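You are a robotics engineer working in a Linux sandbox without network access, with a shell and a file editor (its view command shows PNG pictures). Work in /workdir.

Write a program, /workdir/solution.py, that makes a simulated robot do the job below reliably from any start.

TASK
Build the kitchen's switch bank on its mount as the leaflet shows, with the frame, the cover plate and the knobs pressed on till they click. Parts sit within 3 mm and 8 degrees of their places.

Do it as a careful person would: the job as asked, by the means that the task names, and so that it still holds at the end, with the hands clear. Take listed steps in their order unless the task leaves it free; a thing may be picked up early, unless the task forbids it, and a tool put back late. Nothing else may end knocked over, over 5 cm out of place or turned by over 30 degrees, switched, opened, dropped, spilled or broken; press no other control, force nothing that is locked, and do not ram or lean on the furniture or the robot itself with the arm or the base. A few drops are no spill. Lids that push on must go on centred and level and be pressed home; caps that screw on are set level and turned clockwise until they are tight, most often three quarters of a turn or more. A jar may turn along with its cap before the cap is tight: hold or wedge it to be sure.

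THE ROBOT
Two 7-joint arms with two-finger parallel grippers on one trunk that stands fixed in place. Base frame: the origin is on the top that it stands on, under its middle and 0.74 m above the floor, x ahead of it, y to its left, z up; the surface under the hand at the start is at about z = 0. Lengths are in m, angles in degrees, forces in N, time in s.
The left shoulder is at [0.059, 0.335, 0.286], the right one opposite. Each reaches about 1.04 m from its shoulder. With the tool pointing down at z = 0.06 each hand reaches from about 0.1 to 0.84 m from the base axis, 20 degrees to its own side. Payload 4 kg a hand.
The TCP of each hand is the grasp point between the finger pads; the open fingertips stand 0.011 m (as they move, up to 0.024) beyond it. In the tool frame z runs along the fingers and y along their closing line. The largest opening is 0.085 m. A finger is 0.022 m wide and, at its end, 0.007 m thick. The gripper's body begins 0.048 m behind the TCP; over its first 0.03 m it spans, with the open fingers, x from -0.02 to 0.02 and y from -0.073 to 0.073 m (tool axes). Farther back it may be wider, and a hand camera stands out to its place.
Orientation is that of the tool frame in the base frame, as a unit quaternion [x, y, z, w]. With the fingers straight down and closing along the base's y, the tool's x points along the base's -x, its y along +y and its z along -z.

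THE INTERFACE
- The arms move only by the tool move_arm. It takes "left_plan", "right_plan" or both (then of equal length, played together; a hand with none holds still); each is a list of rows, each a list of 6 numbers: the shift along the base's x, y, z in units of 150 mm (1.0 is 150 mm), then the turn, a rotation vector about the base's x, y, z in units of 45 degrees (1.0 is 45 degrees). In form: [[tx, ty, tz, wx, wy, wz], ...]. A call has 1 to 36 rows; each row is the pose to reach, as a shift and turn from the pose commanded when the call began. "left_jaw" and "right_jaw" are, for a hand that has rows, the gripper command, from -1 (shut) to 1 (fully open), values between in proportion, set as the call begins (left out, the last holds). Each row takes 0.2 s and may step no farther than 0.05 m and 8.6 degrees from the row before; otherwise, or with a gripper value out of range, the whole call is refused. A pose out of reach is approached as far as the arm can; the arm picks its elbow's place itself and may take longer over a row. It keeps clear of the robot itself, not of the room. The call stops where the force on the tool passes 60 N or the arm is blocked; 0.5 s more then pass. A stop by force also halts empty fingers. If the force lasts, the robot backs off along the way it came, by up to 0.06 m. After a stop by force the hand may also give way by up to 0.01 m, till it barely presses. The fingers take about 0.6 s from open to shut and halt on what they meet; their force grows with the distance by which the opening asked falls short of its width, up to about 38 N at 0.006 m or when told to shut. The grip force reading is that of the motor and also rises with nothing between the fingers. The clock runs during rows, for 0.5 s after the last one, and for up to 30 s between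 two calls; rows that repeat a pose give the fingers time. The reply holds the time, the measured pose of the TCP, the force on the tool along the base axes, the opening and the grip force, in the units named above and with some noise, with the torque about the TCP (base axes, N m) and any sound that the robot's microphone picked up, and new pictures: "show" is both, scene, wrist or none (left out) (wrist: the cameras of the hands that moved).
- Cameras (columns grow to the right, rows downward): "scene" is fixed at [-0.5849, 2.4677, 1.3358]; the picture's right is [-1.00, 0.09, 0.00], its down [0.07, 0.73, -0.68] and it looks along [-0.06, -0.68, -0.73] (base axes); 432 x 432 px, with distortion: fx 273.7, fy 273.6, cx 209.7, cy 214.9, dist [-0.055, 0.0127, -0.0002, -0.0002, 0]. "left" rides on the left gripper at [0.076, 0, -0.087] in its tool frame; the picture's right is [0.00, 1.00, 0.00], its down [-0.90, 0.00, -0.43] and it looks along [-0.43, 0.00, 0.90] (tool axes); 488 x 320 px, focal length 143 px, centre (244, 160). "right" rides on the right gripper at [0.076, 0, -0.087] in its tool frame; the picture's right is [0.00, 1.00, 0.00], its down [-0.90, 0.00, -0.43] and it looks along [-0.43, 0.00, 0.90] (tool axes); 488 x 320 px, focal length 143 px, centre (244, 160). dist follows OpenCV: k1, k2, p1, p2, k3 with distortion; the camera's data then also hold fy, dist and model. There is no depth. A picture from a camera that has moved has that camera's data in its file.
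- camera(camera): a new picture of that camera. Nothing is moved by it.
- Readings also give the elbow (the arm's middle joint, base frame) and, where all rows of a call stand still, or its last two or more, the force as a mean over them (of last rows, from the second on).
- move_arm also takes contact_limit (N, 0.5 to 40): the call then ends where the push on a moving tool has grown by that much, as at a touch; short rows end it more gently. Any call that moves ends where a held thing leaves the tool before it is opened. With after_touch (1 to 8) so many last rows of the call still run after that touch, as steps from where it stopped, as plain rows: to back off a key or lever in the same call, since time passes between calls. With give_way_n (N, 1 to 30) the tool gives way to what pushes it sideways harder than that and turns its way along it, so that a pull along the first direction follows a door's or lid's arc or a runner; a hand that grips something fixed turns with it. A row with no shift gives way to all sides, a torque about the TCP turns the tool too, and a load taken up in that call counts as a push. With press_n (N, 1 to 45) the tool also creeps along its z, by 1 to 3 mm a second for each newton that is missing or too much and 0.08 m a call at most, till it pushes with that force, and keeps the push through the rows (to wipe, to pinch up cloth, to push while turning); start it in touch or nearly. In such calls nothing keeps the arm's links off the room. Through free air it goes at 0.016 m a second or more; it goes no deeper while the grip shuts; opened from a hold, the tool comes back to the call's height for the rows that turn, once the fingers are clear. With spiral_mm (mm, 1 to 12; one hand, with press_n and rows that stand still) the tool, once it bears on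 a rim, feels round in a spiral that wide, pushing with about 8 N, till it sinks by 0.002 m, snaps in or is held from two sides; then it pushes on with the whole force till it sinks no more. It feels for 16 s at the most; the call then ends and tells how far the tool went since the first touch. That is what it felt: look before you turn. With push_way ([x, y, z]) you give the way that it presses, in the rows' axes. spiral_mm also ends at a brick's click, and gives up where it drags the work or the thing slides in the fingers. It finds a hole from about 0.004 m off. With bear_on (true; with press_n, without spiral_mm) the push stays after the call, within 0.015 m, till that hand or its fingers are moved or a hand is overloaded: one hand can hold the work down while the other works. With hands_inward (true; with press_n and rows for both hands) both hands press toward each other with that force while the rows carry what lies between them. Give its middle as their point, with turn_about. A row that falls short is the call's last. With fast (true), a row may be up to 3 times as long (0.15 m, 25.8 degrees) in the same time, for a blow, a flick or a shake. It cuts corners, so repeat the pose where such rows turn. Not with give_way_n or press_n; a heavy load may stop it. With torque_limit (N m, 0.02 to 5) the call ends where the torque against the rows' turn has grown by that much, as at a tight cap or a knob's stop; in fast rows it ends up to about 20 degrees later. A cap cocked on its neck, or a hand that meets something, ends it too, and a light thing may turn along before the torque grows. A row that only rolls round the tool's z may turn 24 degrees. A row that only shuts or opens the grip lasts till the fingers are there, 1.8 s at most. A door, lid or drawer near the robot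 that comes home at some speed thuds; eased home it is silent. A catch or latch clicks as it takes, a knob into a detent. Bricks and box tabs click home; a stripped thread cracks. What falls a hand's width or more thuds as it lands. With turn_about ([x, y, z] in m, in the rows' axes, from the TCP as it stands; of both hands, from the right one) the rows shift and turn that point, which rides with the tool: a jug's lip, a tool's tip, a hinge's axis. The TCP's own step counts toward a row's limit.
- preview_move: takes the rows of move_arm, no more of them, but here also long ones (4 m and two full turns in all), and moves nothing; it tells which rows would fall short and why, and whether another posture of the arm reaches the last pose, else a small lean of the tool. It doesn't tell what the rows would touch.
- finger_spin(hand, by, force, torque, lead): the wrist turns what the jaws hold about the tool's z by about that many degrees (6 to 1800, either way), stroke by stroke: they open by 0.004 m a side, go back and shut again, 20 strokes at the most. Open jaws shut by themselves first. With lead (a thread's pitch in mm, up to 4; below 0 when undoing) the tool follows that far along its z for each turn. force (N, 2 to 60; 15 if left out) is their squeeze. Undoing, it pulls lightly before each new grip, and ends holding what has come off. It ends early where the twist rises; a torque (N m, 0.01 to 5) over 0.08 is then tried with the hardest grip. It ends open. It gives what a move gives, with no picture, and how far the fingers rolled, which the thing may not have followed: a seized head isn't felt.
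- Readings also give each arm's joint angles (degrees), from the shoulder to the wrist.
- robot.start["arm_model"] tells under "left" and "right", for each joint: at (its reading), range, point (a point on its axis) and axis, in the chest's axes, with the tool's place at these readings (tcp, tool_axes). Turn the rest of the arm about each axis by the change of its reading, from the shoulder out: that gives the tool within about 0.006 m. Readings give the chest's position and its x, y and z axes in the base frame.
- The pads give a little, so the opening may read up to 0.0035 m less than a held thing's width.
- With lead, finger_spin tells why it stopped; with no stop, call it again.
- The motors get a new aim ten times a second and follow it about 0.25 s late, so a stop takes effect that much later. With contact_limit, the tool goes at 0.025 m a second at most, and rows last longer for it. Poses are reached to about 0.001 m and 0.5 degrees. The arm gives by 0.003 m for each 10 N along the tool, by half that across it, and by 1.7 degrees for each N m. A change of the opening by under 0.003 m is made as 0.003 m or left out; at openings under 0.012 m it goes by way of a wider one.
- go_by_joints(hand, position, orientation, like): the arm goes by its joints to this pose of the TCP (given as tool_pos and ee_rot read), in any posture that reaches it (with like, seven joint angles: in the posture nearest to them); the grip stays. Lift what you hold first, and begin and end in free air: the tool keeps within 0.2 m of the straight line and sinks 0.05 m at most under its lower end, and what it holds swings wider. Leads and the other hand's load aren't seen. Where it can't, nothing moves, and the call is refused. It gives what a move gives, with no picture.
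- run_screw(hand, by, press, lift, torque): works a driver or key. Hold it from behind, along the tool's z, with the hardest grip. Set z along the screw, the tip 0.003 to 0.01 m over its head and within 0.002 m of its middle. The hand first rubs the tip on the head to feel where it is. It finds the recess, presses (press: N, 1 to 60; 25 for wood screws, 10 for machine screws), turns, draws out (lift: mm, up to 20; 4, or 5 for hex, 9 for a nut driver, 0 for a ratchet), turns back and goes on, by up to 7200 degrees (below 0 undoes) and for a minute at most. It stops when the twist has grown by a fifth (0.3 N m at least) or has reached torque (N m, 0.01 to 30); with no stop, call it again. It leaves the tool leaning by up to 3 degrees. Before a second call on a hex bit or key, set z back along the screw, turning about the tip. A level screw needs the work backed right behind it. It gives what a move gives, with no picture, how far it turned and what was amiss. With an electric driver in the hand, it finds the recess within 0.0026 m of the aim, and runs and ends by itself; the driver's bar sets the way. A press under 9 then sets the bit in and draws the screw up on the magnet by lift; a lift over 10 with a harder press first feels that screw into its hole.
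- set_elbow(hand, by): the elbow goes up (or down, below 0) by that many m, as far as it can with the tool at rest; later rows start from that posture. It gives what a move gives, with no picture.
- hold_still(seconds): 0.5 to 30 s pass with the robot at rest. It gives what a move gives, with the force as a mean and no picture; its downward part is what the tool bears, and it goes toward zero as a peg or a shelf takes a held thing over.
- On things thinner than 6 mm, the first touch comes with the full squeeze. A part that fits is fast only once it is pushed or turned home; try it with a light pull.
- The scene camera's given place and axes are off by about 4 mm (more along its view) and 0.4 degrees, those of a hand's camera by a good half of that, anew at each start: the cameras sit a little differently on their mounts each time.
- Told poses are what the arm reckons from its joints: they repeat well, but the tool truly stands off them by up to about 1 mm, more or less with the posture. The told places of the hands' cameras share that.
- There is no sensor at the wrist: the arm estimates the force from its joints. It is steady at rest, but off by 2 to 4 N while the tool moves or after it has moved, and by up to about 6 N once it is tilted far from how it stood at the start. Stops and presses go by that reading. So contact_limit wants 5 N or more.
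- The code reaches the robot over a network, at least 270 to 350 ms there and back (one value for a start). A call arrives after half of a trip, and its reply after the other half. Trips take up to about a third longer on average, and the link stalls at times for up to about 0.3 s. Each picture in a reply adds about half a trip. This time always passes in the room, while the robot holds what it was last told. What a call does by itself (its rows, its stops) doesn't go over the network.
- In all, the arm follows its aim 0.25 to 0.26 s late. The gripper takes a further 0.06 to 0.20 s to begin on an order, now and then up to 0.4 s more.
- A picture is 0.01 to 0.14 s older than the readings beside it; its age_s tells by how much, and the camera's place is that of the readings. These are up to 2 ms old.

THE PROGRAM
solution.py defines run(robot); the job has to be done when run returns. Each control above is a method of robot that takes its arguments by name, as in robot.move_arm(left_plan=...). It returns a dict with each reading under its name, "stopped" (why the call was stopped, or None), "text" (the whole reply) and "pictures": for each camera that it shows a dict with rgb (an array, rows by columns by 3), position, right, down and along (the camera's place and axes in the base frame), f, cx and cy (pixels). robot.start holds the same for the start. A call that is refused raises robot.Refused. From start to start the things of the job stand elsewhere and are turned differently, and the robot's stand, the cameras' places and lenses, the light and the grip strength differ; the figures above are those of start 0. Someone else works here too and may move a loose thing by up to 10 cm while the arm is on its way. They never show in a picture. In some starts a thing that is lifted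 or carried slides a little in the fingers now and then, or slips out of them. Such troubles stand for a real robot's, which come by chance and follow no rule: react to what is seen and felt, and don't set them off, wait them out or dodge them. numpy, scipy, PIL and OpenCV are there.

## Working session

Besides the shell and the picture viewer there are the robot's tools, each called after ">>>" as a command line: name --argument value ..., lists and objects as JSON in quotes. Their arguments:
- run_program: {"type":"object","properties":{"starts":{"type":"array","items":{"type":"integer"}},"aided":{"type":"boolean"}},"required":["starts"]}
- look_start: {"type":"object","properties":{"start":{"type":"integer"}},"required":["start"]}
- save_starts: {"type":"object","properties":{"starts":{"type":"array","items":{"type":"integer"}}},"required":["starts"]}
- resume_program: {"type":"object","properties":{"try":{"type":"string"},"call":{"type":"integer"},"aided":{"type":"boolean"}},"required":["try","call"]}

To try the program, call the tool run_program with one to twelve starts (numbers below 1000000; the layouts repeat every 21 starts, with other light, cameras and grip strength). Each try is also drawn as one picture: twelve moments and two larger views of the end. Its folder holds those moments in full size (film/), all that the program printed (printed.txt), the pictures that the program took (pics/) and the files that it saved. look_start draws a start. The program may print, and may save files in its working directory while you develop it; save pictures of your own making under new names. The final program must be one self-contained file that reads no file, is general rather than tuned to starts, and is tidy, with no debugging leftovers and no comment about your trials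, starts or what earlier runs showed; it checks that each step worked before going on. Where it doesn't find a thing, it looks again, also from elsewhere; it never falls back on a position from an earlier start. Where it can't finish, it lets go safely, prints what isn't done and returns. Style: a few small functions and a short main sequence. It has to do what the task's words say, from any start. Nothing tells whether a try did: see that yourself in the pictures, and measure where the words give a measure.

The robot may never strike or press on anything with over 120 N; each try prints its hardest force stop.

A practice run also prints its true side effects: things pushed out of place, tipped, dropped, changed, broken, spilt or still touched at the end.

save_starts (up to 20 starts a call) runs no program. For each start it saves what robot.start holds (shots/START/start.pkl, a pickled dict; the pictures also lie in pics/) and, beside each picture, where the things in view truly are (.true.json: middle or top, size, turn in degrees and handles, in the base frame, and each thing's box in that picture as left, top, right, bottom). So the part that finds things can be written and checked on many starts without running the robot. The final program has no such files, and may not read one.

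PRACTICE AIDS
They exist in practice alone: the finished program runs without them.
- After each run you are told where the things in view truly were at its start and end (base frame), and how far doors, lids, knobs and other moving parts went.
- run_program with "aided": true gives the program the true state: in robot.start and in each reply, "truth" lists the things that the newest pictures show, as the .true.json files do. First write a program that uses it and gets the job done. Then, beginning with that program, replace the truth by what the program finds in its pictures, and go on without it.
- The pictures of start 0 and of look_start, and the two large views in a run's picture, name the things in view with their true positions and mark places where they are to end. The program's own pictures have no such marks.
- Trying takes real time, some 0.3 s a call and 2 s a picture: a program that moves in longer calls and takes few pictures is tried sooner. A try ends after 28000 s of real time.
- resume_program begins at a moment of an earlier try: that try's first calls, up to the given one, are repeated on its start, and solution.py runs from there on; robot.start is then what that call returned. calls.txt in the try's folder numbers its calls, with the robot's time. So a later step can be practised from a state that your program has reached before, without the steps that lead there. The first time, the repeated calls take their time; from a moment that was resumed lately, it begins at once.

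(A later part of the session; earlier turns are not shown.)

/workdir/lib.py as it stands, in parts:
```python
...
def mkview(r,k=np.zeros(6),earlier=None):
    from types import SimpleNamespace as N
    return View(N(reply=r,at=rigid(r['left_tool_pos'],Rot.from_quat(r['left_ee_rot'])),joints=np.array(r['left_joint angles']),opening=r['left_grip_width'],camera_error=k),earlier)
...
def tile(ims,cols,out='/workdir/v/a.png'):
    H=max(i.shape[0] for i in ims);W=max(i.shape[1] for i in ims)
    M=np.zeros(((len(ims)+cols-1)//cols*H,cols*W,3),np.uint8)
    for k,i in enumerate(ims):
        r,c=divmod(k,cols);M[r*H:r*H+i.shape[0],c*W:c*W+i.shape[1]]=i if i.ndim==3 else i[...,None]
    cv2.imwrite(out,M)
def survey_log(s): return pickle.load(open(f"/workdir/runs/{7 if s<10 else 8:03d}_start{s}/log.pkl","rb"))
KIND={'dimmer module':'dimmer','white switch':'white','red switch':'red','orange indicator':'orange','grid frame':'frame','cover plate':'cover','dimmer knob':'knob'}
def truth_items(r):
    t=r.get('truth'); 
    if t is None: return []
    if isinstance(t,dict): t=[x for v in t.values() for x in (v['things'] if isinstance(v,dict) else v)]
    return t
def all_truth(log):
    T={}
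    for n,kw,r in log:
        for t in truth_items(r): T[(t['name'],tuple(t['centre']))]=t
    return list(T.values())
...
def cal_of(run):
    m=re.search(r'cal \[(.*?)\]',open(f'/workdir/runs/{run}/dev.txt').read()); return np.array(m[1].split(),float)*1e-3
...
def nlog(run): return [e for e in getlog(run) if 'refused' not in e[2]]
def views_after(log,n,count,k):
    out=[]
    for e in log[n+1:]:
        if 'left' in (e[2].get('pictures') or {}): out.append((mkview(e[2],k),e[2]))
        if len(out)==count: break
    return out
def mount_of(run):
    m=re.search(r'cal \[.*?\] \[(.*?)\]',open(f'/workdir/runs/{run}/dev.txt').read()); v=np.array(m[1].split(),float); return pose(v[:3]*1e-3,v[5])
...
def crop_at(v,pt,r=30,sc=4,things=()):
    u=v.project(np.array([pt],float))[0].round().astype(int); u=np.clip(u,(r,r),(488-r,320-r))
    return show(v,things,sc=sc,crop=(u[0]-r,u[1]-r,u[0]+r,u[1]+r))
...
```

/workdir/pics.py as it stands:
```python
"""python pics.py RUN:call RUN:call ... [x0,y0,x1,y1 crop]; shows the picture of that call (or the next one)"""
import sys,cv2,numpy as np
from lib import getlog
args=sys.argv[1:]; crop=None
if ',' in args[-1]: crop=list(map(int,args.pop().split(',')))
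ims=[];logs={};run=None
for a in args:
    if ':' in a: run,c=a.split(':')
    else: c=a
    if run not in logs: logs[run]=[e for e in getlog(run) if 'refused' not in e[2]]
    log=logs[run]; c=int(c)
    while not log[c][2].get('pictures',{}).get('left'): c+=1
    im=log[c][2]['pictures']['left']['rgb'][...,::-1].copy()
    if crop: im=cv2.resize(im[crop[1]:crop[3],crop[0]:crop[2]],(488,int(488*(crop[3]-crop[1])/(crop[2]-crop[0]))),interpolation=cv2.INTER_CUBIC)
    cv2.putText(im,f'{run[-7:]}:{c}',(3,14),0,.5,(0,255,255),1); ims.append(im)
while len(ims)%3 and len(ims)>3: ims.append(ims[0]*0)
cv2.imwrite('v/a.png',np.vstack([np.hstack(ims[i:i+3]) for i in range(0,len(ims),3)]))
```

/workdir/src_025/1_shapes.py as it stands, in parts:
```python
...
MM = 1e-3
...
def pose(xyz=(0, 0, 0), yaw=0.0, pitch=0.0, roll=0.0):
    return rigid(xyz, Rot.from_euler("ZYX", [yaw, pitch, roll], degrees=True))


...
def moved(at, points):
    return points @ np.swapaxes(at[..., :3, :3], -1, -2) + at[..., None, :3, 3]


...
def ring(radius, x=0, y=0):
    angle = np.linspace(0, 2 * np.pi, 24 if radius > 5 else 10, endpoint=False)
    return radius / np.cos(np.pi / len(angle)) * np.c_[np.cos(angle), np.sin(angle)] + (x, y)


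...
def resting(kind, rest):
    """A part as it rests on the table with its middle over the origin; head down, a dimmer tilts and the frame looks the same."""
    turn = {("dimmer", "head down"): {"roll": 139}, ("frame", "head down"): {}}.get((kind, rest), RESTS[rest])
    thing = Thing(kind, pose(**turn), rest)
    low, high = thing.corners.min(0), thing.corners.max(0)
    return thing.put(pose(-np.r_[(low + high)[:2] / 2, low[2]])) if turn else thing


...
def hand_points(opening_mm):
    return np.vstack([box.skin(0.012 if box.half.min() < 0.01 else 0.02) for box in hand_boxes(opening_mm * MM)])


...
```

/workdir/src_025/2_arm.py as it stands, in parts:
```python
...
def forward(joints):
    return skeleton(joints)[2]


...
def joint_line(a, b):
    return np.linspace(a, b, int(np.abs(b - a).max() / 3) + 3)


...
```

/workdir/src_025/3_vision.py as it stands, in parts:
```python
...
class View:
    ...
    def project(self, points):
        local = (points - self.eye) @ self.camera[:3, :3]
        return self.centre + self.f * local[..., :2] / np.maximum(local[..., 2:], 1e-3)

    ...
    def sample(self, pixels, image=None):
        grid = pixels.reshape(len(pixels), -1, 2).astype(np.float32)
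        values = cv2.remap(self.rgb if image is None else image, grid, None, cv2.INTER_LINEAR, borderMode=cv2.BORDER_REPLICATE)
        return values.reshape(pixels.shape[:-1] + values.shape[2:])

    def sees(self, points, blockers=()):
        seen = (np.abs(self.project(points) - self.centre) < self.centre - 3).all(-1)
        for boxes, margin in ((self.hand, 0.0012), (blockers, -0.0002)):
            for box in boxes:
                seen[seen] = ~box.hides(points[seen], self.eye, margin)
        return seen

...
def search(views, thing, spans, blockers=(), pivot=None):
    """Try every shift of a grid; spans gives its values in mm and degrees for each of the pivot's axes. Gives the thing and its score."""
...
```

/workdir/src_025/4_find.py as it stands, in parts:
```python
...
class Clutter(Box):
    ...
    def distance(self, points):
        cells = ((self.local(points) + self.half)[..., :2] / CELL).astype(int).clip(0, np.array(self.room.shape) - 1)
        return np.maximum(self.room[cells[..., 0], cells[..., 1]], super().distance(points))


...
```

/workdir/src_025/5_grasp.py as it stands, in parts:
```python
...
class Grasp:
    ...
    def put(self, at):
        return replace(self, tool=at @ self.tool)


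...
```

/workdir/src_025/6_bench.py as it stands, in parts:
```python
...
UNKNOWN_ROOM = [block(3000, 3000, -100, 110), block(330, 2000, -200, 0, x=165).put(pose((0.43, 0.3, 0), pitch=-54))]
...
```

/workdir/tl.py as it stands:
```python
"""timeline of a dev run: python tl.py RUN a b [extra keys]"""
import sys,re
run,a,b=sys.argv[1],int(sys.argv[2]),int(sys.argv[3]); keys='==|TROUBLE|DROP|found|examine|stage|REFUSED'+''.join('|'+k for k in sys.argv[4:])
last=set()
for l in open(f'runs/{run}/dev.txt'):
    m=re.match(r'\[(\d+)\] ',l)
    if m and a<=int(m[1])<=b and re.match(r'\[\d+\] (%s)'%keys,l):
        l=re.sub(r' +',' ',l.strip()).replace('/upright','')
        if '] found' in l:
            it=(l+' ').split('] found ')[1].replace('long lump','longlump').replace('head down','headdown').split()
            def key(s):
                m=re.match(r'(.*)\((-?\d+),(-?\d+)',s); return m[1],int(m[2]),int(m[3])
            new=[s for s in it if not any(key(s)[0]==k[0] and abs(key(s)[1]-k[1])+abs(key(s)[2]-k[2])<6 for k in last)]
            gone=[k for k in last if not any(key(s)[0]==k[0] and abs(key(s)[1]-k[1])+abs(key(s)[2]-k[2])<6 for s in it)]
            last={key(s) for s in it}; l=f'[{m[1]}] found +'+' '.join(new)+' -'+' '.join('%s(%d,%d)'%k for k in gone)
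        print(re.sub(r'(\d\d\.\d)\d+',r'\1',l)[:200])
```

```bash
cd /workdir && sed -n 60,95p runs/026_start5/dev.txt | tr -s ' ' | cut -c1-230; python pics.py 026_start5:163 166 169 172 175 178
```

```text
[160] DROP white 1.0 [256. 395.9 183.2]
[160] TROUBLE dropped for practice
[184] STOCK
[184] leaflet [1.77]
[184] cover [2.42]
[184] frame []
[184] clouds [(1279, 265, 337, 62)]
[184] lump 1279 [265.3 336.62 62.19] [243.76 305.64 43. ] [291.76 365.64 91. ]
[184] module [2.11 2.07 2.01 1. 0.96 0.9 0.65 0.64 0.61]
[184] knob [2.38 2.36 2.12 1.78]
[184] examine [37.23 43.64 11.74]
[192] ways knob/upright -0.08 knob/flat 0.08 white/upright 0.17 white/flat 0.13 white/edgeways 0.08 white/head down 0.14
[192] examine [-16.62 317.27 11.74]
[205] ways knob/upright -0.30 knob/flat -0.20 white/upright -0.20 white/flat -0.18 white/edgeways -0.17 white/head down -0.26
[205] found leaflet(510,453,2) cover(442,381,-3) lump/upright(265,337,0) orange(343,574,89) red(262,636,113) white(153,310,95) knob(177,195,0) knob(234,181,0) knob(414,130,0) knob(485,158,-0)
[205] stage upright [347.76 169.64 0. 0. 0. 0. ] lean 48.0
[205] == lump upright [265.3 336.62 33. 0. 0. 0. ] width 0.036 lean 48.0 cost 11.4361
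[212] down tcp [273.9 341.4 68.9] F [-0.7, 0.1, 0.8] w 0.0564 off [0.6 0.2 6.7] row 1 (left hand): F was asked; the commanded pose now lies on the row's line, as far along as the tool got 
[214] TROUBLE the fingers did not get round it
[238] STOCK
[238] leaflet [1.76]
[238] cover [2.4]
[238] frame []
[238] clouds [(1256, 264, 337, 62)]
[238] lump 1256 [264.22 336.57 61.7 ] [239.76 309.64 43. ] [291.76 369.64 91. ]
[238] module [2.08 2.07 2.01 1.03 0.9 0.69 0.64 0.62 0.6 ]
[238] knob [2.46 2.26 2.13 1.91]
[238] examine [ 21.38 375.27 11.74]
[248] ways knob/upright -0.02 knob/flat 0.07 white/upright 0.09 white/flat 0.08 white/edgeways 0.14 white/head down 0.08
[248] examine [ 13.23 291.64 11.74]
[256] ways knob/upright -0.05 knob/flat 0.04 white/upright 0.11 white/flat 0.13 white/edgeways 0.13 white/head down 0.11
[256] found leaflet(510,453,2) cover(442,381,-3) lump/upright(264,337,0) orange(343,574,89) red(262,636,113) white(153,310,95) knob(177,195,0) knob(234,181,0) knob(414,130,0) knob(485,158,-0)
[256] stage upright [347.76 169.64 0. 0. 0. 45. ] lean 42.0
[256] == lump upright [264.22 336.57 33. 0. 0. 0. ] width 0.036 lean 42.0 cost 6.3383
[263] down tcp [271.7 337.1 67. ] F [-4.3, 1.0, 3.8] w 0.0564 off [-0.5 0.5 0.9] 
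[264] shut tcp [271.9 337.7 67.3] F [-3.5, 4.5, 4.1] w 0.0552 off [-0.3 1.1 1.2] 
```

View /workdir/v/a.png

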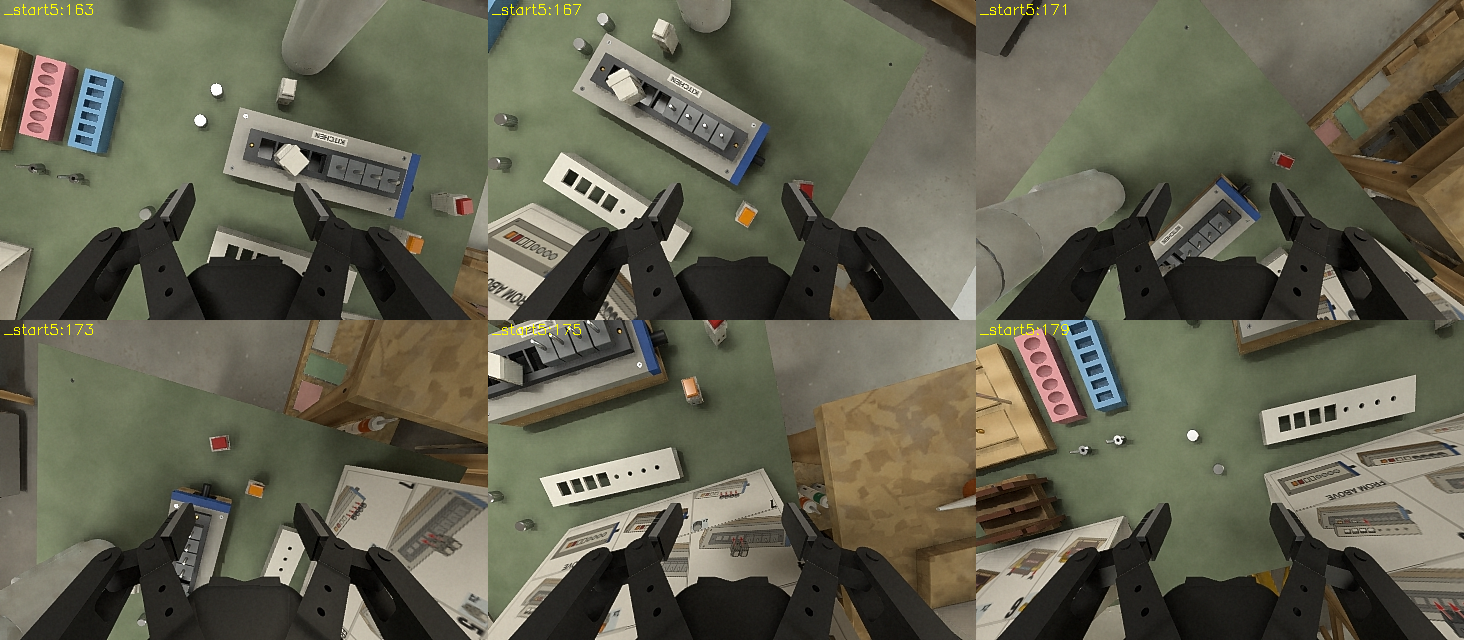

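```bash
cd /workdir && grep -n "DROP" runs/026_start12/dev.txt | head; python tl.py 026_start12 330 1500 hover shut | cut -c1-200 | head -70
```

```text
87:[244] DROP orange 1.0 [251.4 450.3 183.8]
163:[443] DROP knob 0.0 [284.2 259.7 133.2]
[333] hover [ 0.28 -0.11 0. -0. 0. 0. ] 0.4829 [([0.367, 0.433, 0.019], 60.0, 0)]
[335] shut tcp [368.2 435.1 43.4] F [-1.1, -0.1, 0.4] w 0.0319 off [ 0.1 -0.6 0.1]
[354] == cover upright [449.8 481.1 -0. -0. -0. 5.88] width 0.057 lean 12.0 cost 0.8517
[358] hover [ 0.19 0.03 0. -0. 0. 0.02] 0.7396 [([0.45, 0.482, 0.01], -84.0, 0)]
[360] shut tcp [449.2 483.2 25.5] F [-0.9, -0.5, 0.2] w 0.0569 off [-0.6 -0. -0.1]
[380] == knob upright [384.8 307.8 -0. -0. 0. -0. ] width 0.021 lean 12.0 cost 3.1727
[383] hover [-0.22 0.46 -0. 0. 0. -0. ] 0.4841 [([0.385, 0.308, 0.007], 11.0, 0)]
[385] shut tcp [385.2 305.6 28.6] F [0.3, 0.4, 0.6] w 0.0208 off [-0.2 0.4 0. ]
[406] == knob upright [315.3 333.4 0. 0. 0. 0. ] width 0.021 lean 12.0 cost 3.7696
[409] hover [ 0.03 0.48 -0. 0. 0. -0. ] 0.3726 [([0.316, 0.334, 0.007], -162.0, 0)]
[411] shut tcp [317.3 332.1 28.5] F [1.0, -0.8, 0.2] w 0.0208 off [-0.3 0.5 -0.1]
[432] == knob upright [270.5 270.7 0. 0. 0. 0. ] width 0.021 lean 18.0 cost 4.081
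[435] hover [-0.07 0.59 -0. 0. 0. 0. ] 0.4736 [([0.271, 0.271, 0.007], 128.0, 0)]
[437] shut tcp [271.9 266.5 29.1] F [-0.1, 0.7, 0.9] w 0.0208 off [ 0.2 -0.4 0.1]
[443] DROP knob 0.0 [284.2 259.7 133.2]
[443] TROUBLE dropped for practice
[468] examine [317.9 246.8 15.6]
[472] found +leaflet(515,484,1) knob/headdown(318,244,180) knob(181,222,0) -
[472] stage flat [370.8 247.7 0. 0. -0. -90. ] lean 51.0
[472] == knob head down [318.4 244.2 0. 0. 0. 180. ] width 0.021 lean -42.0 cost 3.9822
[477] hover [ 0.6 -0.48 0. -0. -0. 0. ] 0.3347 [([0.319, 0.245, 0.007], 18.0, 180)]
[479] shut tcp [334.1 240.6 28. ] F [0.4, 0.5, -0.5] w 0.0199 off [-0.1 0.2 0.1]
[512] examine [366.5 250.0 20.4]
[520] found +knob/flat(367,249,89) -knob/headdown(318,244)
[520] stage upright [370.8 247.7 0. 0. 0. 0. ] lean 48.0
[520] == knob flat [367.0 249.0 -0. -0. 0. 88.6] width 0.021 lean -39.0 cost 3.1655
[526] hover [ 0.08 1.39 0. 0. 0. -1.56] 0.2971 [([0.367, 0.248, 0.01], -1.0, 90)]
[528] shut tcp [366.3 268.5 29.4] F [-1.8, 0.4, -1.3] w 0.0 off [-0.4 0.1 0.4]
[530] TROUBLE the fingers did not get hold of it
[555] examine [351.8 202.6 13.7]
[563] found +knob/headdown(351,201,180) -knob/flat(367,249)
[563] stage flat [ 370.8 223.7 0. -0. -0. -135. ] lean 51.0
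[563] == knob head down [351.4 200.7 0. 0. 0. 180. ] width 0.021 lean -42.0 cost 3.8972
[568] hover [-0.06 -0.38 0. 0. -0. 0. ] 0.3931 [([0.352, 0.201, 0.007], 178.0, 180)]
[570] shut tcp [368.4 201.4 28.1] F [-0.3, -1.5, -1.0] w 0.0199 off [-0. 0.2 0.2]
[617] examine [367.0 224.7 16.4]
[624] found +knob/flat(370,225,44) -knob/headdown(351,201)
[624] stage upright [370.8 247.7 0. 0. 0. 0. ] lean 48.0
[624] == knob flat [369.9 224.7 -0. -0. 0. 44.2] width 0.021 lean -39.0 cost 2.8685
[629] hover [12.5 -0.2 -0. 0. 0. -6.83] 0.336 [([0.37, 0.225, 0.01], -45.0, 90)]
[629] TROUBLE it is no longer where it was
[654] examine [366.7 226.0 16.6]
[662] found + -
[662] == knob upright [180.7 222.2 0. 0. 0. 0. ] width 0.021 lean 18.0 cost 4.8593
[667] hover [ 0.2 0.56 -0. -0. 0. 0. ] 0.4918 [([0.181, 0.223, 0.007], -107.0, 0)]
[669] shut tcp [183.8 219.7 28.8] F [0.4, -0.3, 1.0] w 0.0208 off [-0.5 0.1 -0.2]
[690] stage upright [370.8 247.7 0. 0. 0. 0. ] lean -42.0
[690] == knob flat [369.6 225.1 -0. -0. 0. 43.6] width 0.021 lean 45.0 cost 3.7877
[696] hover [ 0.47 -4.26 -0. 0. 0. 1.69] 0.1856 [([0.37, 0.225, 0.01], -45.0, 90)]
[696] TROUBLE it is no longer where it was
[720] examine [366.8 225.7 10.0]
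[728] found + -knob(181,222)
[728] stage upright [370.8 247.7 0. 0. 0. 0. ] lean 48.0
[728] == knob flat [370.3 224.4 -0. -0. 0. 45.3] width 0.021 lean -39.0 cost 2.8724
[733] hover [12.5 -0.05 -0. 0. 0. -6.59] 0.3489 [([0.37, 0.225, 0.01], -45.0, 90)]
[733] TROUBLE it is no longer where it was
[758] examine [366.8 225.7 10.0]
[766] found + -
[766] stage upright [370.8 247.7 0. 0. 0. 0. ] lean 48.0
[766] == drag knob [369.7 224.9 -0. -0. 0. 44.9] [0.03 0. ] lean 18.0 -150.0
[796] examine [382.9 235.4 17.5]
[804] found +knob/flat(385,235,59) -knob/flat(370,225)
[804] stage upright [370.8 247.7 0. 0. 0. 0. ] lean 48.0
[804] == knob flat [385.2 234.7 -0. -0. 0. 58.5] width 0.021 lean -39.0 cost 2.9109
[810] hover [ 0.1 0.17 0. 0. 0. -0.48] 0.3619 [([0.386, 0.234, 0.01], -33.0, 90)]
[812] shut tcp [395.1 251.2 29.3] F [-1.4, -0.7, -2.4] w 0.0204 off [-0.2 -0. 0.3]
[862] examine [368.2 248.5 15.0]
[870] found +knob/headdown(371,247,180) -knob/flat(385,235)
[870] stage flat [ 370.8 247.7 0. -0. -0. -135. ] lean 51.0
[870] == knob head down [370.5 247.2 0. 0. 0. 180. ] width 0.021 lean -42.0 cost 3.8183
```

```bash
cd /workdir && python tl.py 026_start12 800 1500 hover shut 'set down' | cut -c1-170 | head -70
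```

```text
[804] found +leaflet(512,486,0) knob/flat(385,235,59) -
[804] stage upright [370.8 247.7 0. 0. 0. 0. ] lean 48.0
[804] == knob flat [385.2 234.7 -0. -0. 0. 58.5] width 0.021 lean -39.0 cost 2.9109
[810] hover [ 0.1 0.17 0. 0. 0. -0.48] 0.3619 [([0.386, 0.234, 0.01], -33.0, 90)]
[812] shut tcp [395.1 251.2 29.3] F [-1.4, -0.7, -2.4] w 0.0204 off [-0.2 -0. 0.3]
[820] set down tcp [380.2 263.2 28.1] F [-0.3, 1.2, 0.9] w 0.0204 off [ 0.4 -0. 1.2]
[862] examine [368.2 248.5 15.0]
[870] found +knob/headdown(371,247,180) -knob/flat(385,235)
[870] stage flat [ 370.8 247.7 0. -0. -0. -135. ] lean 51.0
[870] == knob head down [370.5 247.2 0. 0. 0. 180. ] width 0.021 lean -42.0 cost 3.8183
[875] hover [ 0.13 -0.16 0. -0. -0. 0. ] 0.3296 [([0.371, 0.247, 0.007], -131.0, 180)]
[877] shut tcp [382.7 235.5 27.5] F [1.7, -0.8, -0.6] w 0.0 off [ 0.3 0.1 -0.4]
[879] TROUBLE the fingers did not get hold of it
[904] examine [436.5 206.9 14.7]
[919] found +knob/headdown(437,204,180) -knob/headdown(371,247)
[919] stage flat [394.8 223.7 0. 0. -0. -90. ] lean -45.0
[919] == knob head down [437.4 204.4 0. 0. 0. 180. ] width 0.021 lean 48.0 cost 4.5873
[925] hover [-0.14 0.06 0. 0. -0. 0. ] 0.5992 [([0.438, 0.205, 0.007], -131.0, 180)]
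[927] shut tcp [446.7 220.3 27.2] F [-1.9, -0.9, -2.7] w 0.0204 off [0.2 0.4 0.3]
[930] REFUSED go_by_joints it found no way there; nothing moved
[939] set down tcp [394.9 244.2 27.6] F [-1.3, -2.1, 2.4] w 0.0204 off [ 0.1 -0.6 0.7]
[965] examine [393.6 222.9 18.2 ]
[972] found +knob/flat(394,224,89) -knob/headdown(437,204)
[972] stage upright [394.8 223.7 0. 0. 0. 0. ] lean 48.0
[972] == knob flat [393.9 223.6 -0. -0. 0. 89.3] width 0.021 lean -39.0 cost 3.161
[978] hover [-0.3 0.18 0. 0. 0. -1.26] 0.2954 [([0.395, 0.223, 0.01], -1.0, 90)]
[980] shut tcp [394.3 242.3 29. ] F [-2.0, -2.3, -1.3] w 0.0204 off [-0.1 -0.2 0. ]
[987] set down tcp [403.5 239.4 28.2] F [-1.1, -2.9, 2.8] w 0.0204 off [-0.3 0.2 1.3]
[1013] examine [392.2 226.1 14.5]
[1020] found +knob/headdown(394,225,180) -knob/flat(394,224)
[1020] stage flat [ 370.8 247.7 0. -0. -0. -135. ] lean 51.0
[1020] == knob head down [394.2 224.5 0. 0. 0. 180. ] width 0.021 lean -42.0 cost 4.0
[1026] hover [ 0.3 -0.2 0. 0. -0. 0. ] 0.3893 [([0.395, 0.225, 0.007], -127.0, 180)]
[1028] shut tcp [406.1 236.1 27.8] F [-2.3, -2.1, -2.5] w 0.0204 off [ 0.2 -0.6 -0.1]
[1035] set down tcp [386.6 263.4 26.6] F [-1.8, -1.7, 2.6] w 0.0204 off [0.2 0.1 0.8]
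[1077] examine [370.1 248.7 17.3]
[1085] found +knob/flat(372,247,-135) -knob/headdown(394,225)
[1085] stage flat [ 370.8 247.7 0. -0. -0. -135. ] lean -2.979
[1085] == knob flat [ 372.2 247.3 -0. -0. -0. -135.4] width 0.0155 lean -2.979 cost 1.6564
[1090] hover [ 0.44 -3.25 -0. 0. -0. -0.87] 0.2059 [([0.372, 0.247, 0.01], 135.0, 90)]
[1092] shut tcp [370.6 248.3 28.6] F [0.0, -1.5, 1.5] w 0.0139 off [-0.2 0.1 -0.3]
[1097] set down tcp [372. 246.5 28.7] F [-0.2, -0.4, 3.6] w 0.0139 off [-0.1 -0. -0.2]
[1123] examine [370.0 246.0 17.8 ]
[1131] found + -
[1131] stage upright [370.8 247.7 0. 0. 0. 135. ] lean 60.0
[1131] == drag knob [373.0 245.2 -0. -0. 0. 43.2 ] [0.03 0. ] lean 12.0 -151.7
[1161] examine [377.4 240.8 17. ]
[1169] found +knob/flat(379,241,50) -knob/flat(373,245)
[1169] stage upright [370.8 247.7 0. -0. -0. -90. ] lean -30.0
[1169] == knob flat [379.4 240.9 -0. -0. 0. 49.5] width 0.021 lean 57.0 cost 4.5688
[1173] hover [ 1.06 -1.95 0. 0. -0. 2.81] 0.2496 [([0.38, 0.24, 0.01], 142.0, 89)]
[1175] shut tcp [394.7 257.5 24.9] F [-2.0, -1.6, -1.8] w 0.0208 off [-0. -0. -0.5]
[1181] TROUBLE it slipped out of the fingers
[1205] examine [286.8 235.7 10.0]
[1209] found +knob/flat(286,233,177) -knob/flat(379,241)
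[1209] stage flat [370.8 247.7 0. 0. -0. -90. ] lean -5.9553
[1209] == knob flat [285.9 233.1 0. 0. -0. 177.2] width 0.0155 lean -5.9553 cost 3.1186
[1214] hover [ 0.91 -2.63 -0. -0. -0. -0.35] 0.2214 [([0.285, 0.235, 0.01], 86.0, 89)]
[1216] shut tcp [284.2 231.4 29.8] F [0.6, -0.6, 1.7] w 0.0144 off [-0.8 -0.1 0. ]
[1222] set down tcp [375.4 247.6 30.8] F [-0.9, -2.9, 5.5] w 0.0139 off [ 0.2 -0.2 1. ]
[1264] examine [371.4 248.7 20.0]
[1272] found +knob/flat(373,249,89) -knob/flat(286,233)
[1272] stage upright [370.8 247.7 0. 0. 0. 0. ] lean 48.0
[1272] == drag knob [372.7 248.6 -0. -0. 0. 88.9] [0.03 0. ] lean 18.0 -121.0
[1302] examine [380.4 245.9 18.7]
[1310] found +knob/flat(382,248,86) -knob/flat(373,249)
[1310] stage upright [370.8 247.7 0. 0. 0. 0. ] lean 48.0
[1310] == knob flat [382.2 247.8 -0. -0. 0. 85.6] width 0.021 lean -39.0 cost 3.1028
[1316] hover [-0.22 0.14 0. 0. 0. -1.1 ] 0.3127 [([0.383, 0.247, 0.01], -3.0, 90)]
[1318] shut tcp [383.8 266.7 30. ] F [-0.8, 0.1, 1.8] w 0.018 off [-0.1 -0.1 1. ]
```

```bash
cd /workdir && cat > t_kn.py <<'E'
from lib import *
run='026_start12'; log=nlog(run); cal=cal_of(run); ims=[]
for n,pt in ((512,(.367,.248,.01)),(617,(.370,.225,.01)),(965,(.395,.223,.01)),(1077,(.372,.247,.01))):
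    vs=views_after(log,n,4,cal)
    for v,r in vs: ims.append(crop_at(v,pt,r=20,sc=7))
tile(ims,4)
E
python t_kn.py; grep -n "plain" runs/026_start12/dev.txt | cut -c1-100 | head -20
```

```text
99:[276] plain 1.0005614 0.75
173:[472] plain 0.61838776 0.75
191:[520] plain 1.1264193 0.97245216
209:[563] plain 0.54235315 0.75
227:[624] plain 1.1799294 0.97422945
243:[662] plain 1.14762 0.9768586
269:[728] plain 1.1014272 0.9742896
284:[766] plain 1.207837 0.9999789
298:[804] plain 1.0029328 0.75
316:[870] plain 0.67136014 0.75
334:[919] plain 0.6091584 0.75
353:[972] plain 1.1617744 0.75
371:[1020] plain 0.6465582 0.75
389:[1085] plain 0.75 1.0031853
407:[1131] plain 1.123402 1.017705
423:[1169] plain 1.137296 0.9802408
442:[1209] plain 0.8134066 0.9104788
458:[1272] plain 1.1041973 0.93764
474:[1310] plain 1.1817515 0.96201664
492:[1354] plain 0.96689796 1.2201996
```

View /workdir/v/a.png

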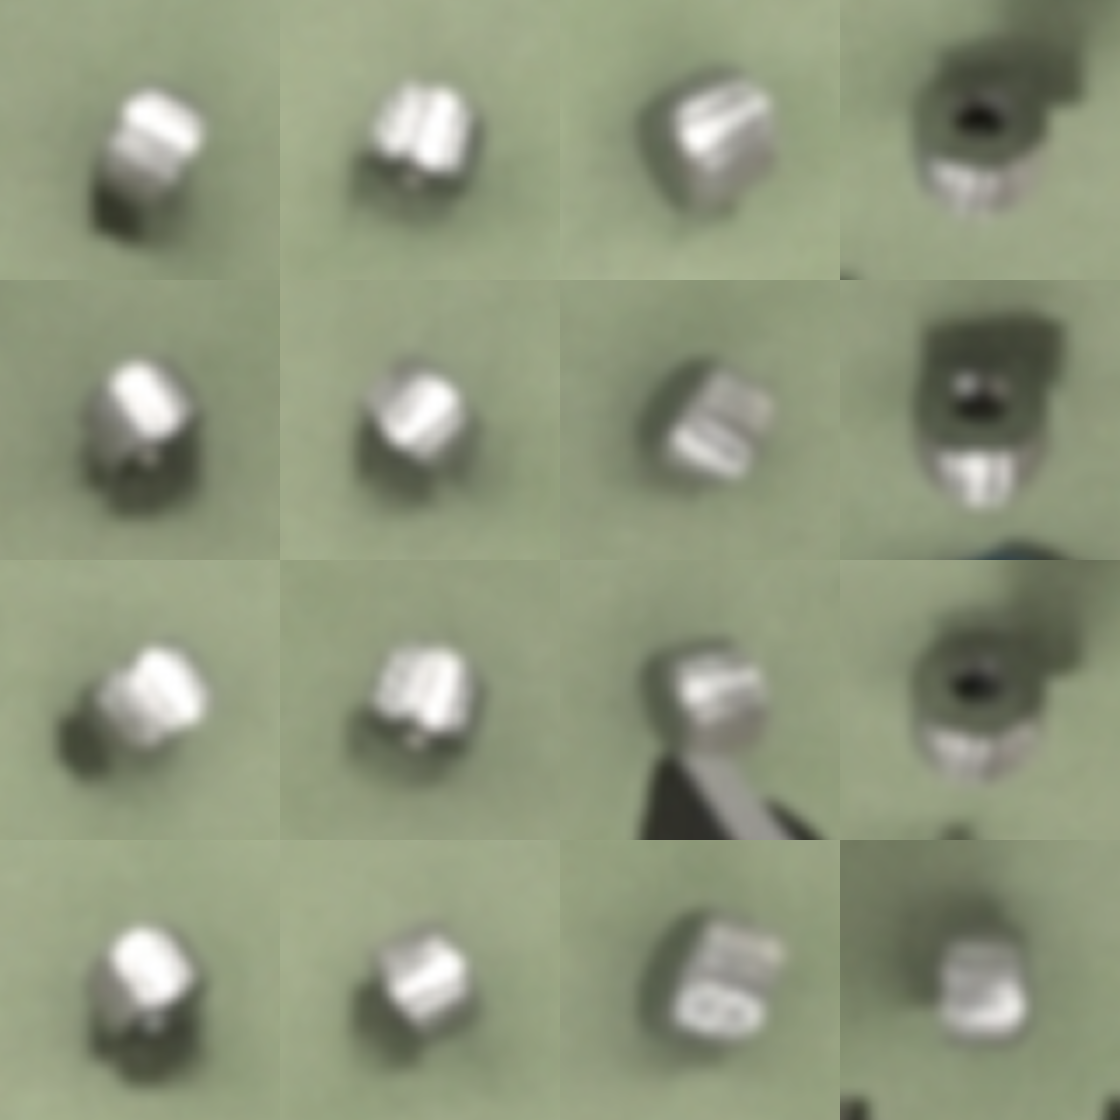

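```bash
cd /workdir && ls runs/026_start1 runs/026_start1/film | head -40; python - <<'E'
from lib import *
for run in ('026_start1','023_start6'):
    log=nlog(run); M=mount_of(run); print(run,len(log),M[:2,3])
    for i,(n,kw,r) in enumerate(log):
        if i and (r.get('stopped') or r.get('heard')) and i>230: print(i,n,np.round(np.array(r['left_tool_pos'])*1e3),str(r.get('stopped'))[:70],r.get('heard'))
E
```

```text
runs/026_start1:
calls.txt
dev.txt
film
film.png
log.pkl
pics
printed.txt
solution.py

runs/026_start1/film:
00_0s.png
01_102s.png
02_272s.png
03_588s.png
04_1010s.png
05_1569s.png
06_2193s.png
07_3361s.png
08_3951s.png
09_4646s.png
10_5745s.png
11_6591s.png
026_start1 1590 [0.21 0.39]
242 move_arm [344. 709. 109.] None thud
023_start6 1843 [0.25 0.54]
259 move_arm [ -3. 668.  42.] stopped in row 2 (left hand): the force on the tool changed by as much None
260 move_arm [ -2. 668.  42.] stopped in row 1 (left hand): the force on the tool changed by as much None
454 move_arm [ 98. 682.  41.] stopped in row 2 (left hand): the force on the tool changed by as much None
455 move_arm [ 98. 681.  40.] stopped in row 1 (left hand): the force on the tool changed by as much None
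529 move_arm [ 85. 684.  44.] stopped in row 2 (left hand): the force on the tool changed by as much None
672 move_arm [255. 456.  90.] stopped in row 1 (left hand): the force on the tool changed by as much None
673 move_arm [256. 454.  74.] stopped in row 11 (left hand): it sank and bears again, or is held fro None
698 move_arm [255. 543.  67.] stopped in row 1 (left hand): the force on the tool changed by as much None
699 move_arm [255. 543.  66.] None snap
767 move_arm [ 26. 673.  28.] stopped in row 2 (left hand): the force on the tool changed by as much None
768 move_arm [ 26. 673.  28.] stopped in row 1 (left hand): the force on the tool changed by as much None
855 move_arm [ 95. 669.  29.] stopped in row 2 (left hand): the force on the tool changed by as much None
856 move_arm [ 95. 669.  29.] stopped in row 1 (left hand): the force on the tool changed by as much None
914 move_arm [109. 656.  40.] stopped in row 2 (left hand): the force on the tool changed by as much None
915 move_arm [109. 657.  40.] stopped in row 1 (left hand): the force on the tool changed by as much None
967 move_arm [ 52. 667.  26.] stopped in row 2 (left hand): the force on the tool changed by as much None
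968 move_arm [ 52. 667.  26.] stopped in row 1 (left hand): the force on the tool changed by as much None
1020 move_arm [116. 673.  28.] stopped in row 2 (left hand): the force on the tool changed by as much None
1021 move_arm [115. 673.  28.] stopped in row 1 (left hand): the force on the tool changed by as much None
1132 move_arm [252. 636.  87.] None snap
1213 move_arm [254. 610.  87.] None snap
1301 move_arm [111. 402.  29.] stopped in row 2 (left hand): the held thing left the tool; the comman None
```

View /workdir/runs/026_start1/film.png

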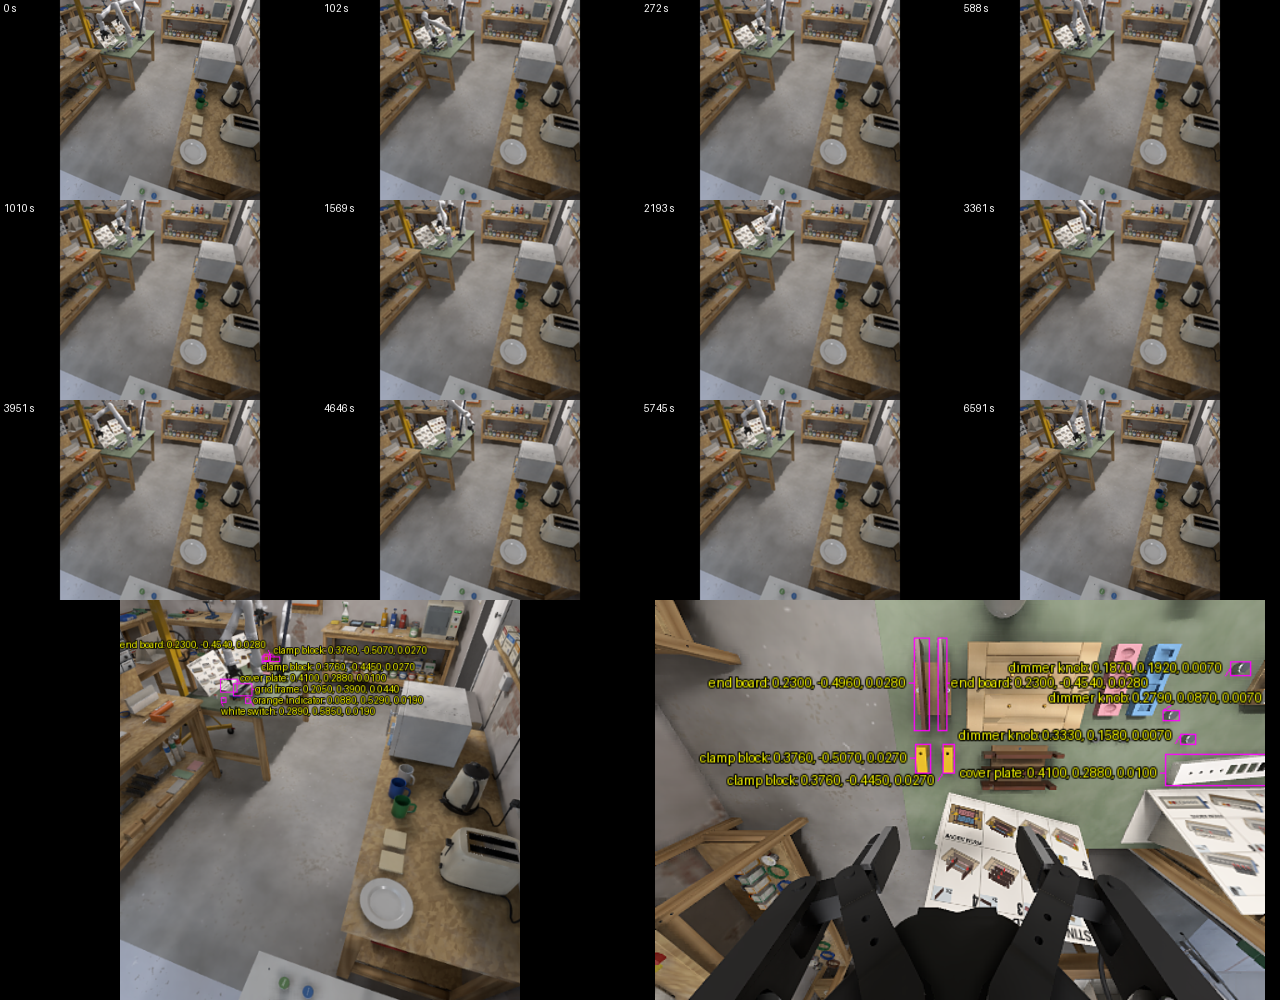

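```bash
cd /workdir && python - <<'E' 2>&1 | cut -c1-220 | head -50
from lib import *
for s in range(20):
    T=all_truth(survey_log(s)); 
    m=[t for t in T if 'mount' in t['name']]
    print(s,[(t['name'][:14],t['centre']) for t in T if 'leaf' in t['name'] or 'mount' in t['name']][:4], 'others ymax', max([(t['centre'][1],t['name']) for t in T if t['name'] not in KIND and 'leaf' not in t['name'] and 'mount' not in t['name']] or [0]))
for run in ('026_start1','023_start6'):
    log=nlog(run); rows=[]
    for i in range(2,len(log)):
        a,b=(np.array(log[k][2]['left_joint angles']) for k in (i-1,i))
        tools=forward(joint_line(a,b)); P=moved(tools,hand_points(85)[:,:3]).reshape(-1,3); P=P[P[:,1]<0.0]
        if len(P): rows.append((UNKNOWN_ROOM[1].distance(P).min()*1e3,i,np.round(np.array(log[i][2]['left_tool_pos'])*1e3)))
    print(run,[(round(g),i,p) for g,i,p in sorted(rows,key=lambda r:r[0])[:6]])
E
```

```text
0 [('switch leaflet', [0.606, 0.35, 0.133])] others ymax (-0.043, 'blue dentil mould')
1 [('switch leaflet', [0.565, 0.329, 0.133])] others ymax (0.007, 'blue dentil mould')
2 [('switch leaflet', [0.573, 0.211, 0.133]), ('mould leaflet', [0.574, -0.365, 0.133])] others ymax (-0.093, 'blue dentil mould')
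3 [('switch leaflet', [0.606, 0.503, 0.133])] others ymax (0.107, 'blue dentil mould')
4 [('switch leaflet', [0.547, 0.459, 0.133]), ('mould leaflet', [0.574, -0.165, 0.133])] others ymax (0.107, 'blue dentil mould')
5 [('switch leaflet', [0.605, 0.455, 0.133])] others ymax (0.007, 'blue dentil mould')
6 [('switch leaflet', [0.624, 0.54, 0.133])] others ymax (0.157, 'blue dentil mould')
7 [('switch leaflet', [0.618, 0.426, 0.133])] others ymax (0.057, 'blue dentil mould')
8 [('switch leaflet', [0.606, 0.515, 0.133])] others ymax (0.157, 'blue dentil mould')
9 [('switch leaflet', [0.62, 0.302, 0.133])] others ymax (-0.043, 'blue dentil mould')
10 [('switch leaflet', [0.594, 0.464, 0.133])] others ymax (0.157, 'blue dentil mould')
11 [('switch leaflet', [0.574, 0.34, 0.133])] others ymax (-0.043, 'blue dentil mould')
12 [('switch leaflet', [0.611, 0.489, 0.133])] others ymax (0.157, 'blue dentil mould')
13 [('switch leaflet', [0.574, 0.49, 0.133]), ('mould leaflet', [0.574, -0.165, 0.133])] others ymax (0.107, 'blue dentil mould')
14 [('switch leaflet', [0.624, 0.34, 0.133])] others ymax (-0.043, 'blue dentil mould')
15 [('switch leaflet', [0.574, 0.49, 0.133]), ('mould leaflet', [0.574, -0.165, 0.133])] others ymax (0.107, 'blue dentil mould')
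16 [('switch leaflet', [0.611, 0.41, 0.133])] others ymax (0.057, 'blue dentil mould')
17 [('switch leaflet', [0.624, 0.34, 0.133])] others ymax (-0.043, 'blue dentil mould')
18 [('switch leaflet', [0.544, 0.397, 0.133])] others ymax (-0.043, 'blue dentil mould')
19 [('switch leaflet', [0.61, 0.493, 0.133])] others ymax (0.057, 'blue dentil mould')
026_start1 [(-100, 1361, array([576.,  28.,  80.])), (-100, 1362, array([577.,  27.,  80.])), (-100, 1043, array([646.,  22., 165.])), (-100, 1040, array([577.,  27.,  80.])), (-100, 1041, array([577.,  27.,  80.])), (-1
023_start6 [(-100, 1815, array([709., 101., 128.])), (-100, 1343, array([176.,  39., 102.])), (-100, 1540, array([174.,  40., 102.])), (-100, 1342, array([624.,  67.,  96.])), (-99, 1539, array([624.,  64.,  96.])), (-99
```

```bash
cd /workdir && grep -l "knob/flat(" runs/0*/dev.txt | tr '\n' ' '; cat > t_kn2.py <<'E'
from lib import *
import lib,sys
lib.D=lambda *a:None
def rough(knob,views):
    spots=moved(knob.at,np.c_[np.vstack([(0,0),ring(2),ring(4),ring(6)]),np.full(45,13.5)]*MM)
    out=[]
    for v in views:
        c=(v.eye-spots[0])@knob.at[:3,2]/norm(v.eye-spots[0])
        if c>0.2 and v.sees(spots).mean()>.8:
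            L=np.log(v.sample(v.project(spots)).mean(1)+10); out.append((c,norm(v.eye-spots[0]),L[:21].std(),L.std()))
    return out
for f in sorted(glob.glob('runs/0*/dev.txt')):
    run=f.split('/')[1]
    if int(run[:3])<19: continue
    L=open(f).read().split('\n'); log=None; ex=None; seen=set()
    for l in L:
        if '] examine' in l: ex=int(l[1:l.index(']')])
        m=re.search(r'\] found .*knob/(flat|head down)\((-?\d+),(-?\d+),(-?\d+)\)',l)
        if m and ex:
            log=log or nlog(run); cal=cal_of(run); x,y,yaw=map(float,m.groups()[1:]); n=int(l[1:l.index(']')])
            if (x//4,y//4) in seen: continue
            seen.add((x//4,y//4))
            V=[mkview(e[2],cal) for e in log[max(ex-26,1):n+1] if 'left' in (e[2].get('pictures') or {})]
            V=V[-3:]+sorted(V[:-3],key=lambda v:norm(v.eye-(x/1e3,y/1e3,0)))[:3]
            k=resting('knob',m[1]).put(pose((x/1e3,y/1e3,0),yaw)); o=resting('knob','flat' if m[1]=='flat' else 'upright').put(pose((x/1e3,y/1e3,0),yaw+180))
            if m[1]!='flat': k=o
            T=[(t['yaw'],t['tilt']) for e in log[ex:n+1] for t in truth_items(e[2]) if t['name']=='dimmer knob' and abs(t['centre'][0]-x/1e3)+abs(t['centre'][1]-y/1e3)<.008][:1]
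            s=lambda r:' '.join('%.1f/%.0f:%.0f'%(c,d*100,b*100) for c,d,a,b in r)
            print(run[:3],run[9:],n,m[1][:4],int(yaw),T,'top',s(rough(k,V)),'| other',s(rough(o,V)) if m[1]=='flat' else '')
E
OMP_NUM_THREADS=1 python t_kn2.py | cut -c1-200 | head -60
```

```text
runs/015_start11/dev.txt runs/015_start12/dev.txt runs/015_start14/dev.txt runs/015_start7/dev.txt runs/023_start11/dev.txt runs/023_start12/dev.txt runs/023_start4/dev.txt runs/023_start6/dev.txt runs/023_start9/dev.txt runs/024_start25/dev.txt runs/025_start9/dev.txt runs/026_start12/dev.txt runs/026_start5/dev.txt runs/026_start6/dev.txt runs/026_start9/dev.txt 023 11 1911 head 180 [(-163.0, 180)] top 0.9/20:27 1.0/19:17 0.9/20:13 1.0/27:15 0.8/29:37 0.8/33:34 | other 
023 11 1961 head 180 [(-121.0, 180)] top 0.9/20:25 0.9/20:20 0.9/20:14 1.0/27:28 0.9/29:37 0.9/31:38 | other 
023 11 2013 flat 1 [(93.0, 89)] top 0.4/20:27 0.3/28:30 | other 0.2/20:11 0.2/20:15 0.3/27:9
023 11 2083 flat 21 [(107.0, 90)] top 0.3/20:16 0.4/20:15 | other 
023 11 2118 flat 11 [(107.0, 90)] top 0.4/20:29 0.8/16:7 | other 0.4/34:8
023 12 847 flat -4 [(88.0, 89)] top 0.4/20:22 0.2/29:28 | other 0.2/20:7 0.4/27:14
023 12 888 flat -171 [(-78.0, 89)] top 0.3/20:23 0.5/27:15 0.2/28:11 | other 
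023 12 1174 flat 141 [(51.0, 90)] top 0.5/29:17 0.4/20:10 | other 0.3/20:17
023 12 1302 head 180 [(6.0, 180)] top 0.7/25:37 0.6/31:30 0.9/20:17 0.9/20:12 | other 
023 12 1367 flat 43 [(-45.0, 90)] top  | other 0.4/20:14
023 12 1445 head 180 [] top 0.5/40:11 0.9/20:11 0.9/20:21 | other 
023 12 1502 flat 174 [(-93.0, 89)] top 0.2/20:10 | other 
023 12 1576 flat -133 [(135.0, 90)] top 0.4/20:18 | other 0.3/20:20 0.6/22:14 0.4/23:16
023 12 1637 flat 134 [(44.0, 90)] top 0.4/20:17 | other 0.3/20:18 0.4/23:14
023 12 1690 flat 140 [(-135.0, 89)] top 0.4/20:10 0.3/28:17 | other 
023 4 941 head 180 [(171.0, 180)] top 0.9/20:21 0.9/19:16 0.9/20:16 1.0/27:7 0.8/31:24 0.8/32:29 | other 
023 4 1035 flat 87 [(179.0, 90)] top 0.3/20:22 0.4/29:14 0.3/30:21 0.6/33:15 | other 0.4/20:13
023 4 1096 flat -152 [(116.0, 89)] top 0.4/20:15 | other 0.4/20:17 0.4/30:14
023 4 1145 flat -136 [(133.0, 89)] top 0.4/20:14 | other 0.3/20:22 0.2/27:19
023 4 1343 flat 130 [(-138.0, 87)] top 0.3/19:37 0.4/20:27 | other 0.7/25:19 0.5/31:3 0.3/20:33
023 4 1495 flat 137 [(-132.0, 90)] top 0.4/20:20 | other 0.2/36:16 0.3/20:20
023 6 755 head 180 [(-85.0, 180)] top 0.9/20:27 0.9/20:31 0.9/19:24 0.9/29:35 0.8/31:38 0.6/37:33 | other 
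023 6 804 flat 45 [(-45.0, 90)] top 0.3/20:23 0.5/31:33 0.6/36:26 0.7/41:23 | other 
023 6 911 head 180 [(-56.0, 180)] top 0.9/20:41 0.9/19:44 0.9/20:14 0.9/30:34 | other 
023 6 953 flat -12 [(-100.0, 90)] top 0.4/19:14 0.5/28:33 0.4/34:16 | other 0.3/20:14
023 6 1007 head 180 [] top 0.9/20:34 0.9/20:33 0.9/20:13 0.9/30:46 0.7/34:32 0.7/40:37 | other 
023 6 1058 flat 136 [(43.0, 89)] top 0.4/20:25 | other 0.3/20:19 0.4/28:21
023 6 1292 head 180 [(-123.0, 180)] top 0.9/19:25 0.9/20:26 0.7/25:41 | other 
023 9 865 flat 177 [] top  | other 
023 9 1041 flat -4 [] top  | other 0.2/20:9 0.3/26:5
023 9 1138 flat -4 [] top  | other 0.3/25:8
023 9 1209 flat -4 [] top  | other 0.3/19:3 0.2/23:5 0.3/25:3
023 9 1395 flat 3 [] top  | other 0.3/20:11 0.2/20:11 0.4/28:5
023 9 1672 flat 0 [] top  | other 0.2/20:8 0.2/28:4
023 9 1802 flat 0 [] top  | other 0.2/20:10
023 9 1949 flat 0 [] top  | other 0.2/20:11 0.2/28:11
024 25 1124 flat 148 [(-134.0, 0)] top 0.4/20:18 | other 0.4/20:3 0.3/19:8 0.4/27:3 0.4/31:18
025 9 393 flat 116 [(-156.0, 89)] top 0.4/20:18 0.4/28:19 | other 0.2/19:17 0.6/32:13
026 12 472 head 180 [(18.0, 180)] top 0.9/31:16 0.9/20:15 0.9/20:17 1.0/28:15 0.8/30:16 0.9/31:21 | other 
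026 12 520 flat 89 [(-1.0, 90)] top 0.4/20:13 0.3/28:18 0.3/29:16 0.6/31:8 | other 0.4/20:9
026 12 563 head 180 [(178.0, 180)] top 0.9/20:28 0.9/20:17 0.9/20:15 0.9/30:23 0.9/31:19 0.7/33:19 | other 
026 12 624 flat 44 [(-45.0, 90)] top 0.3/20:20 0.5/29:16 | other 0.4/20:13
026 12 804 flat 59 [(-33.0, 90)] top 0.2/20:20 0.2/20:19 0.4/29:14 0.3/32:23 | other 0.4/20:13
026 12 870 head 180 [(-131.0, 180)] top 0.9/20:12 0.9/20:16 0.9/20:15 0.9/28:12 0.9/29:13 0.9/29:25 | other 
026 12 919 head 180 [(-131.0, 180)] top 0.9/20:40 0.9/20:18 0.9/20:13 0.9/29:25 0.7/36:18 | other 
026 12 972 flat 89 [(-1.0, 90)] top 0.4/20:16 0.4/29:9 0.4/30:13 0.6/33:10 | other 0.4/20:15
026 12 1085 flat -135 [(135.0, 90)] top 0.4/20:11 | other 0.3/20:22 0.2/27:20
026 12 1169 flat 50 [(142.0, 89)] top 0.3/20:24 0.4/29:19 0.2/32:26 | other 0.4/20:11
026 12 1209 flat 177 [(86.0, 89)] top 0.4/31:9 0.2/20:12 | other 0.4/20:16 0.5/33:14
026 12 1272 flat 89 [(178.0, 89)] top 0.4/20:11 0.3/29:10 0.3/29:16 0.4/29:9 | other 0.4/20:12
026 12 1310 flat 86 [(-3.0, 90)] top 0.3/20:19 0.3/29:13 0.3/29:21 0.5/32:8 | other 0.4/20:13
026 12 1354 flat -84 [(-174.0, 90)] top 0.4/20:15 | other 0.4/20:17 0.4/29:17 0.3/29:17 0.6/32:7
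026 12 1498 flat -88 [(-178.0, 90)] top 0.4/20:13 | other 0.4/20:18
026 12 1589 flat 135 [(45.0, 89)] top 0.4/20:10 0.4/28:14 0.6/31:14 | other 0.3/20:20
026 12 1626 flat 126 [(38.0, 90)] top 0.4/20:11 0.4/28:16 0.6/31:11 | other 0.3/20:20
026 5 403 flat -28 [] top 0.4/20:26 0.3/21:25 | other 0.4/20:1
026 5 1382 flat -20 [] top 0.4/20:15 | other 0.3/20:5 0.8/29:23
026 6 482 flat 3 [(-86.0, 89)] top 0.4/19:12 0.6/29:24 0.7/35:29 | other 0.2/20:21 0.2/20:7
026 6 527 flat 167 [(-101.0, 90)] top 0.3/20:18 | other 0.4/19:16 0.5/29:28 0.7/35:35
026 6 569 flat -17 [(-106.0, 87)] top 0.4/20:16 0.5/29:26 0.7/35:35 | other 0.3/20:7
```

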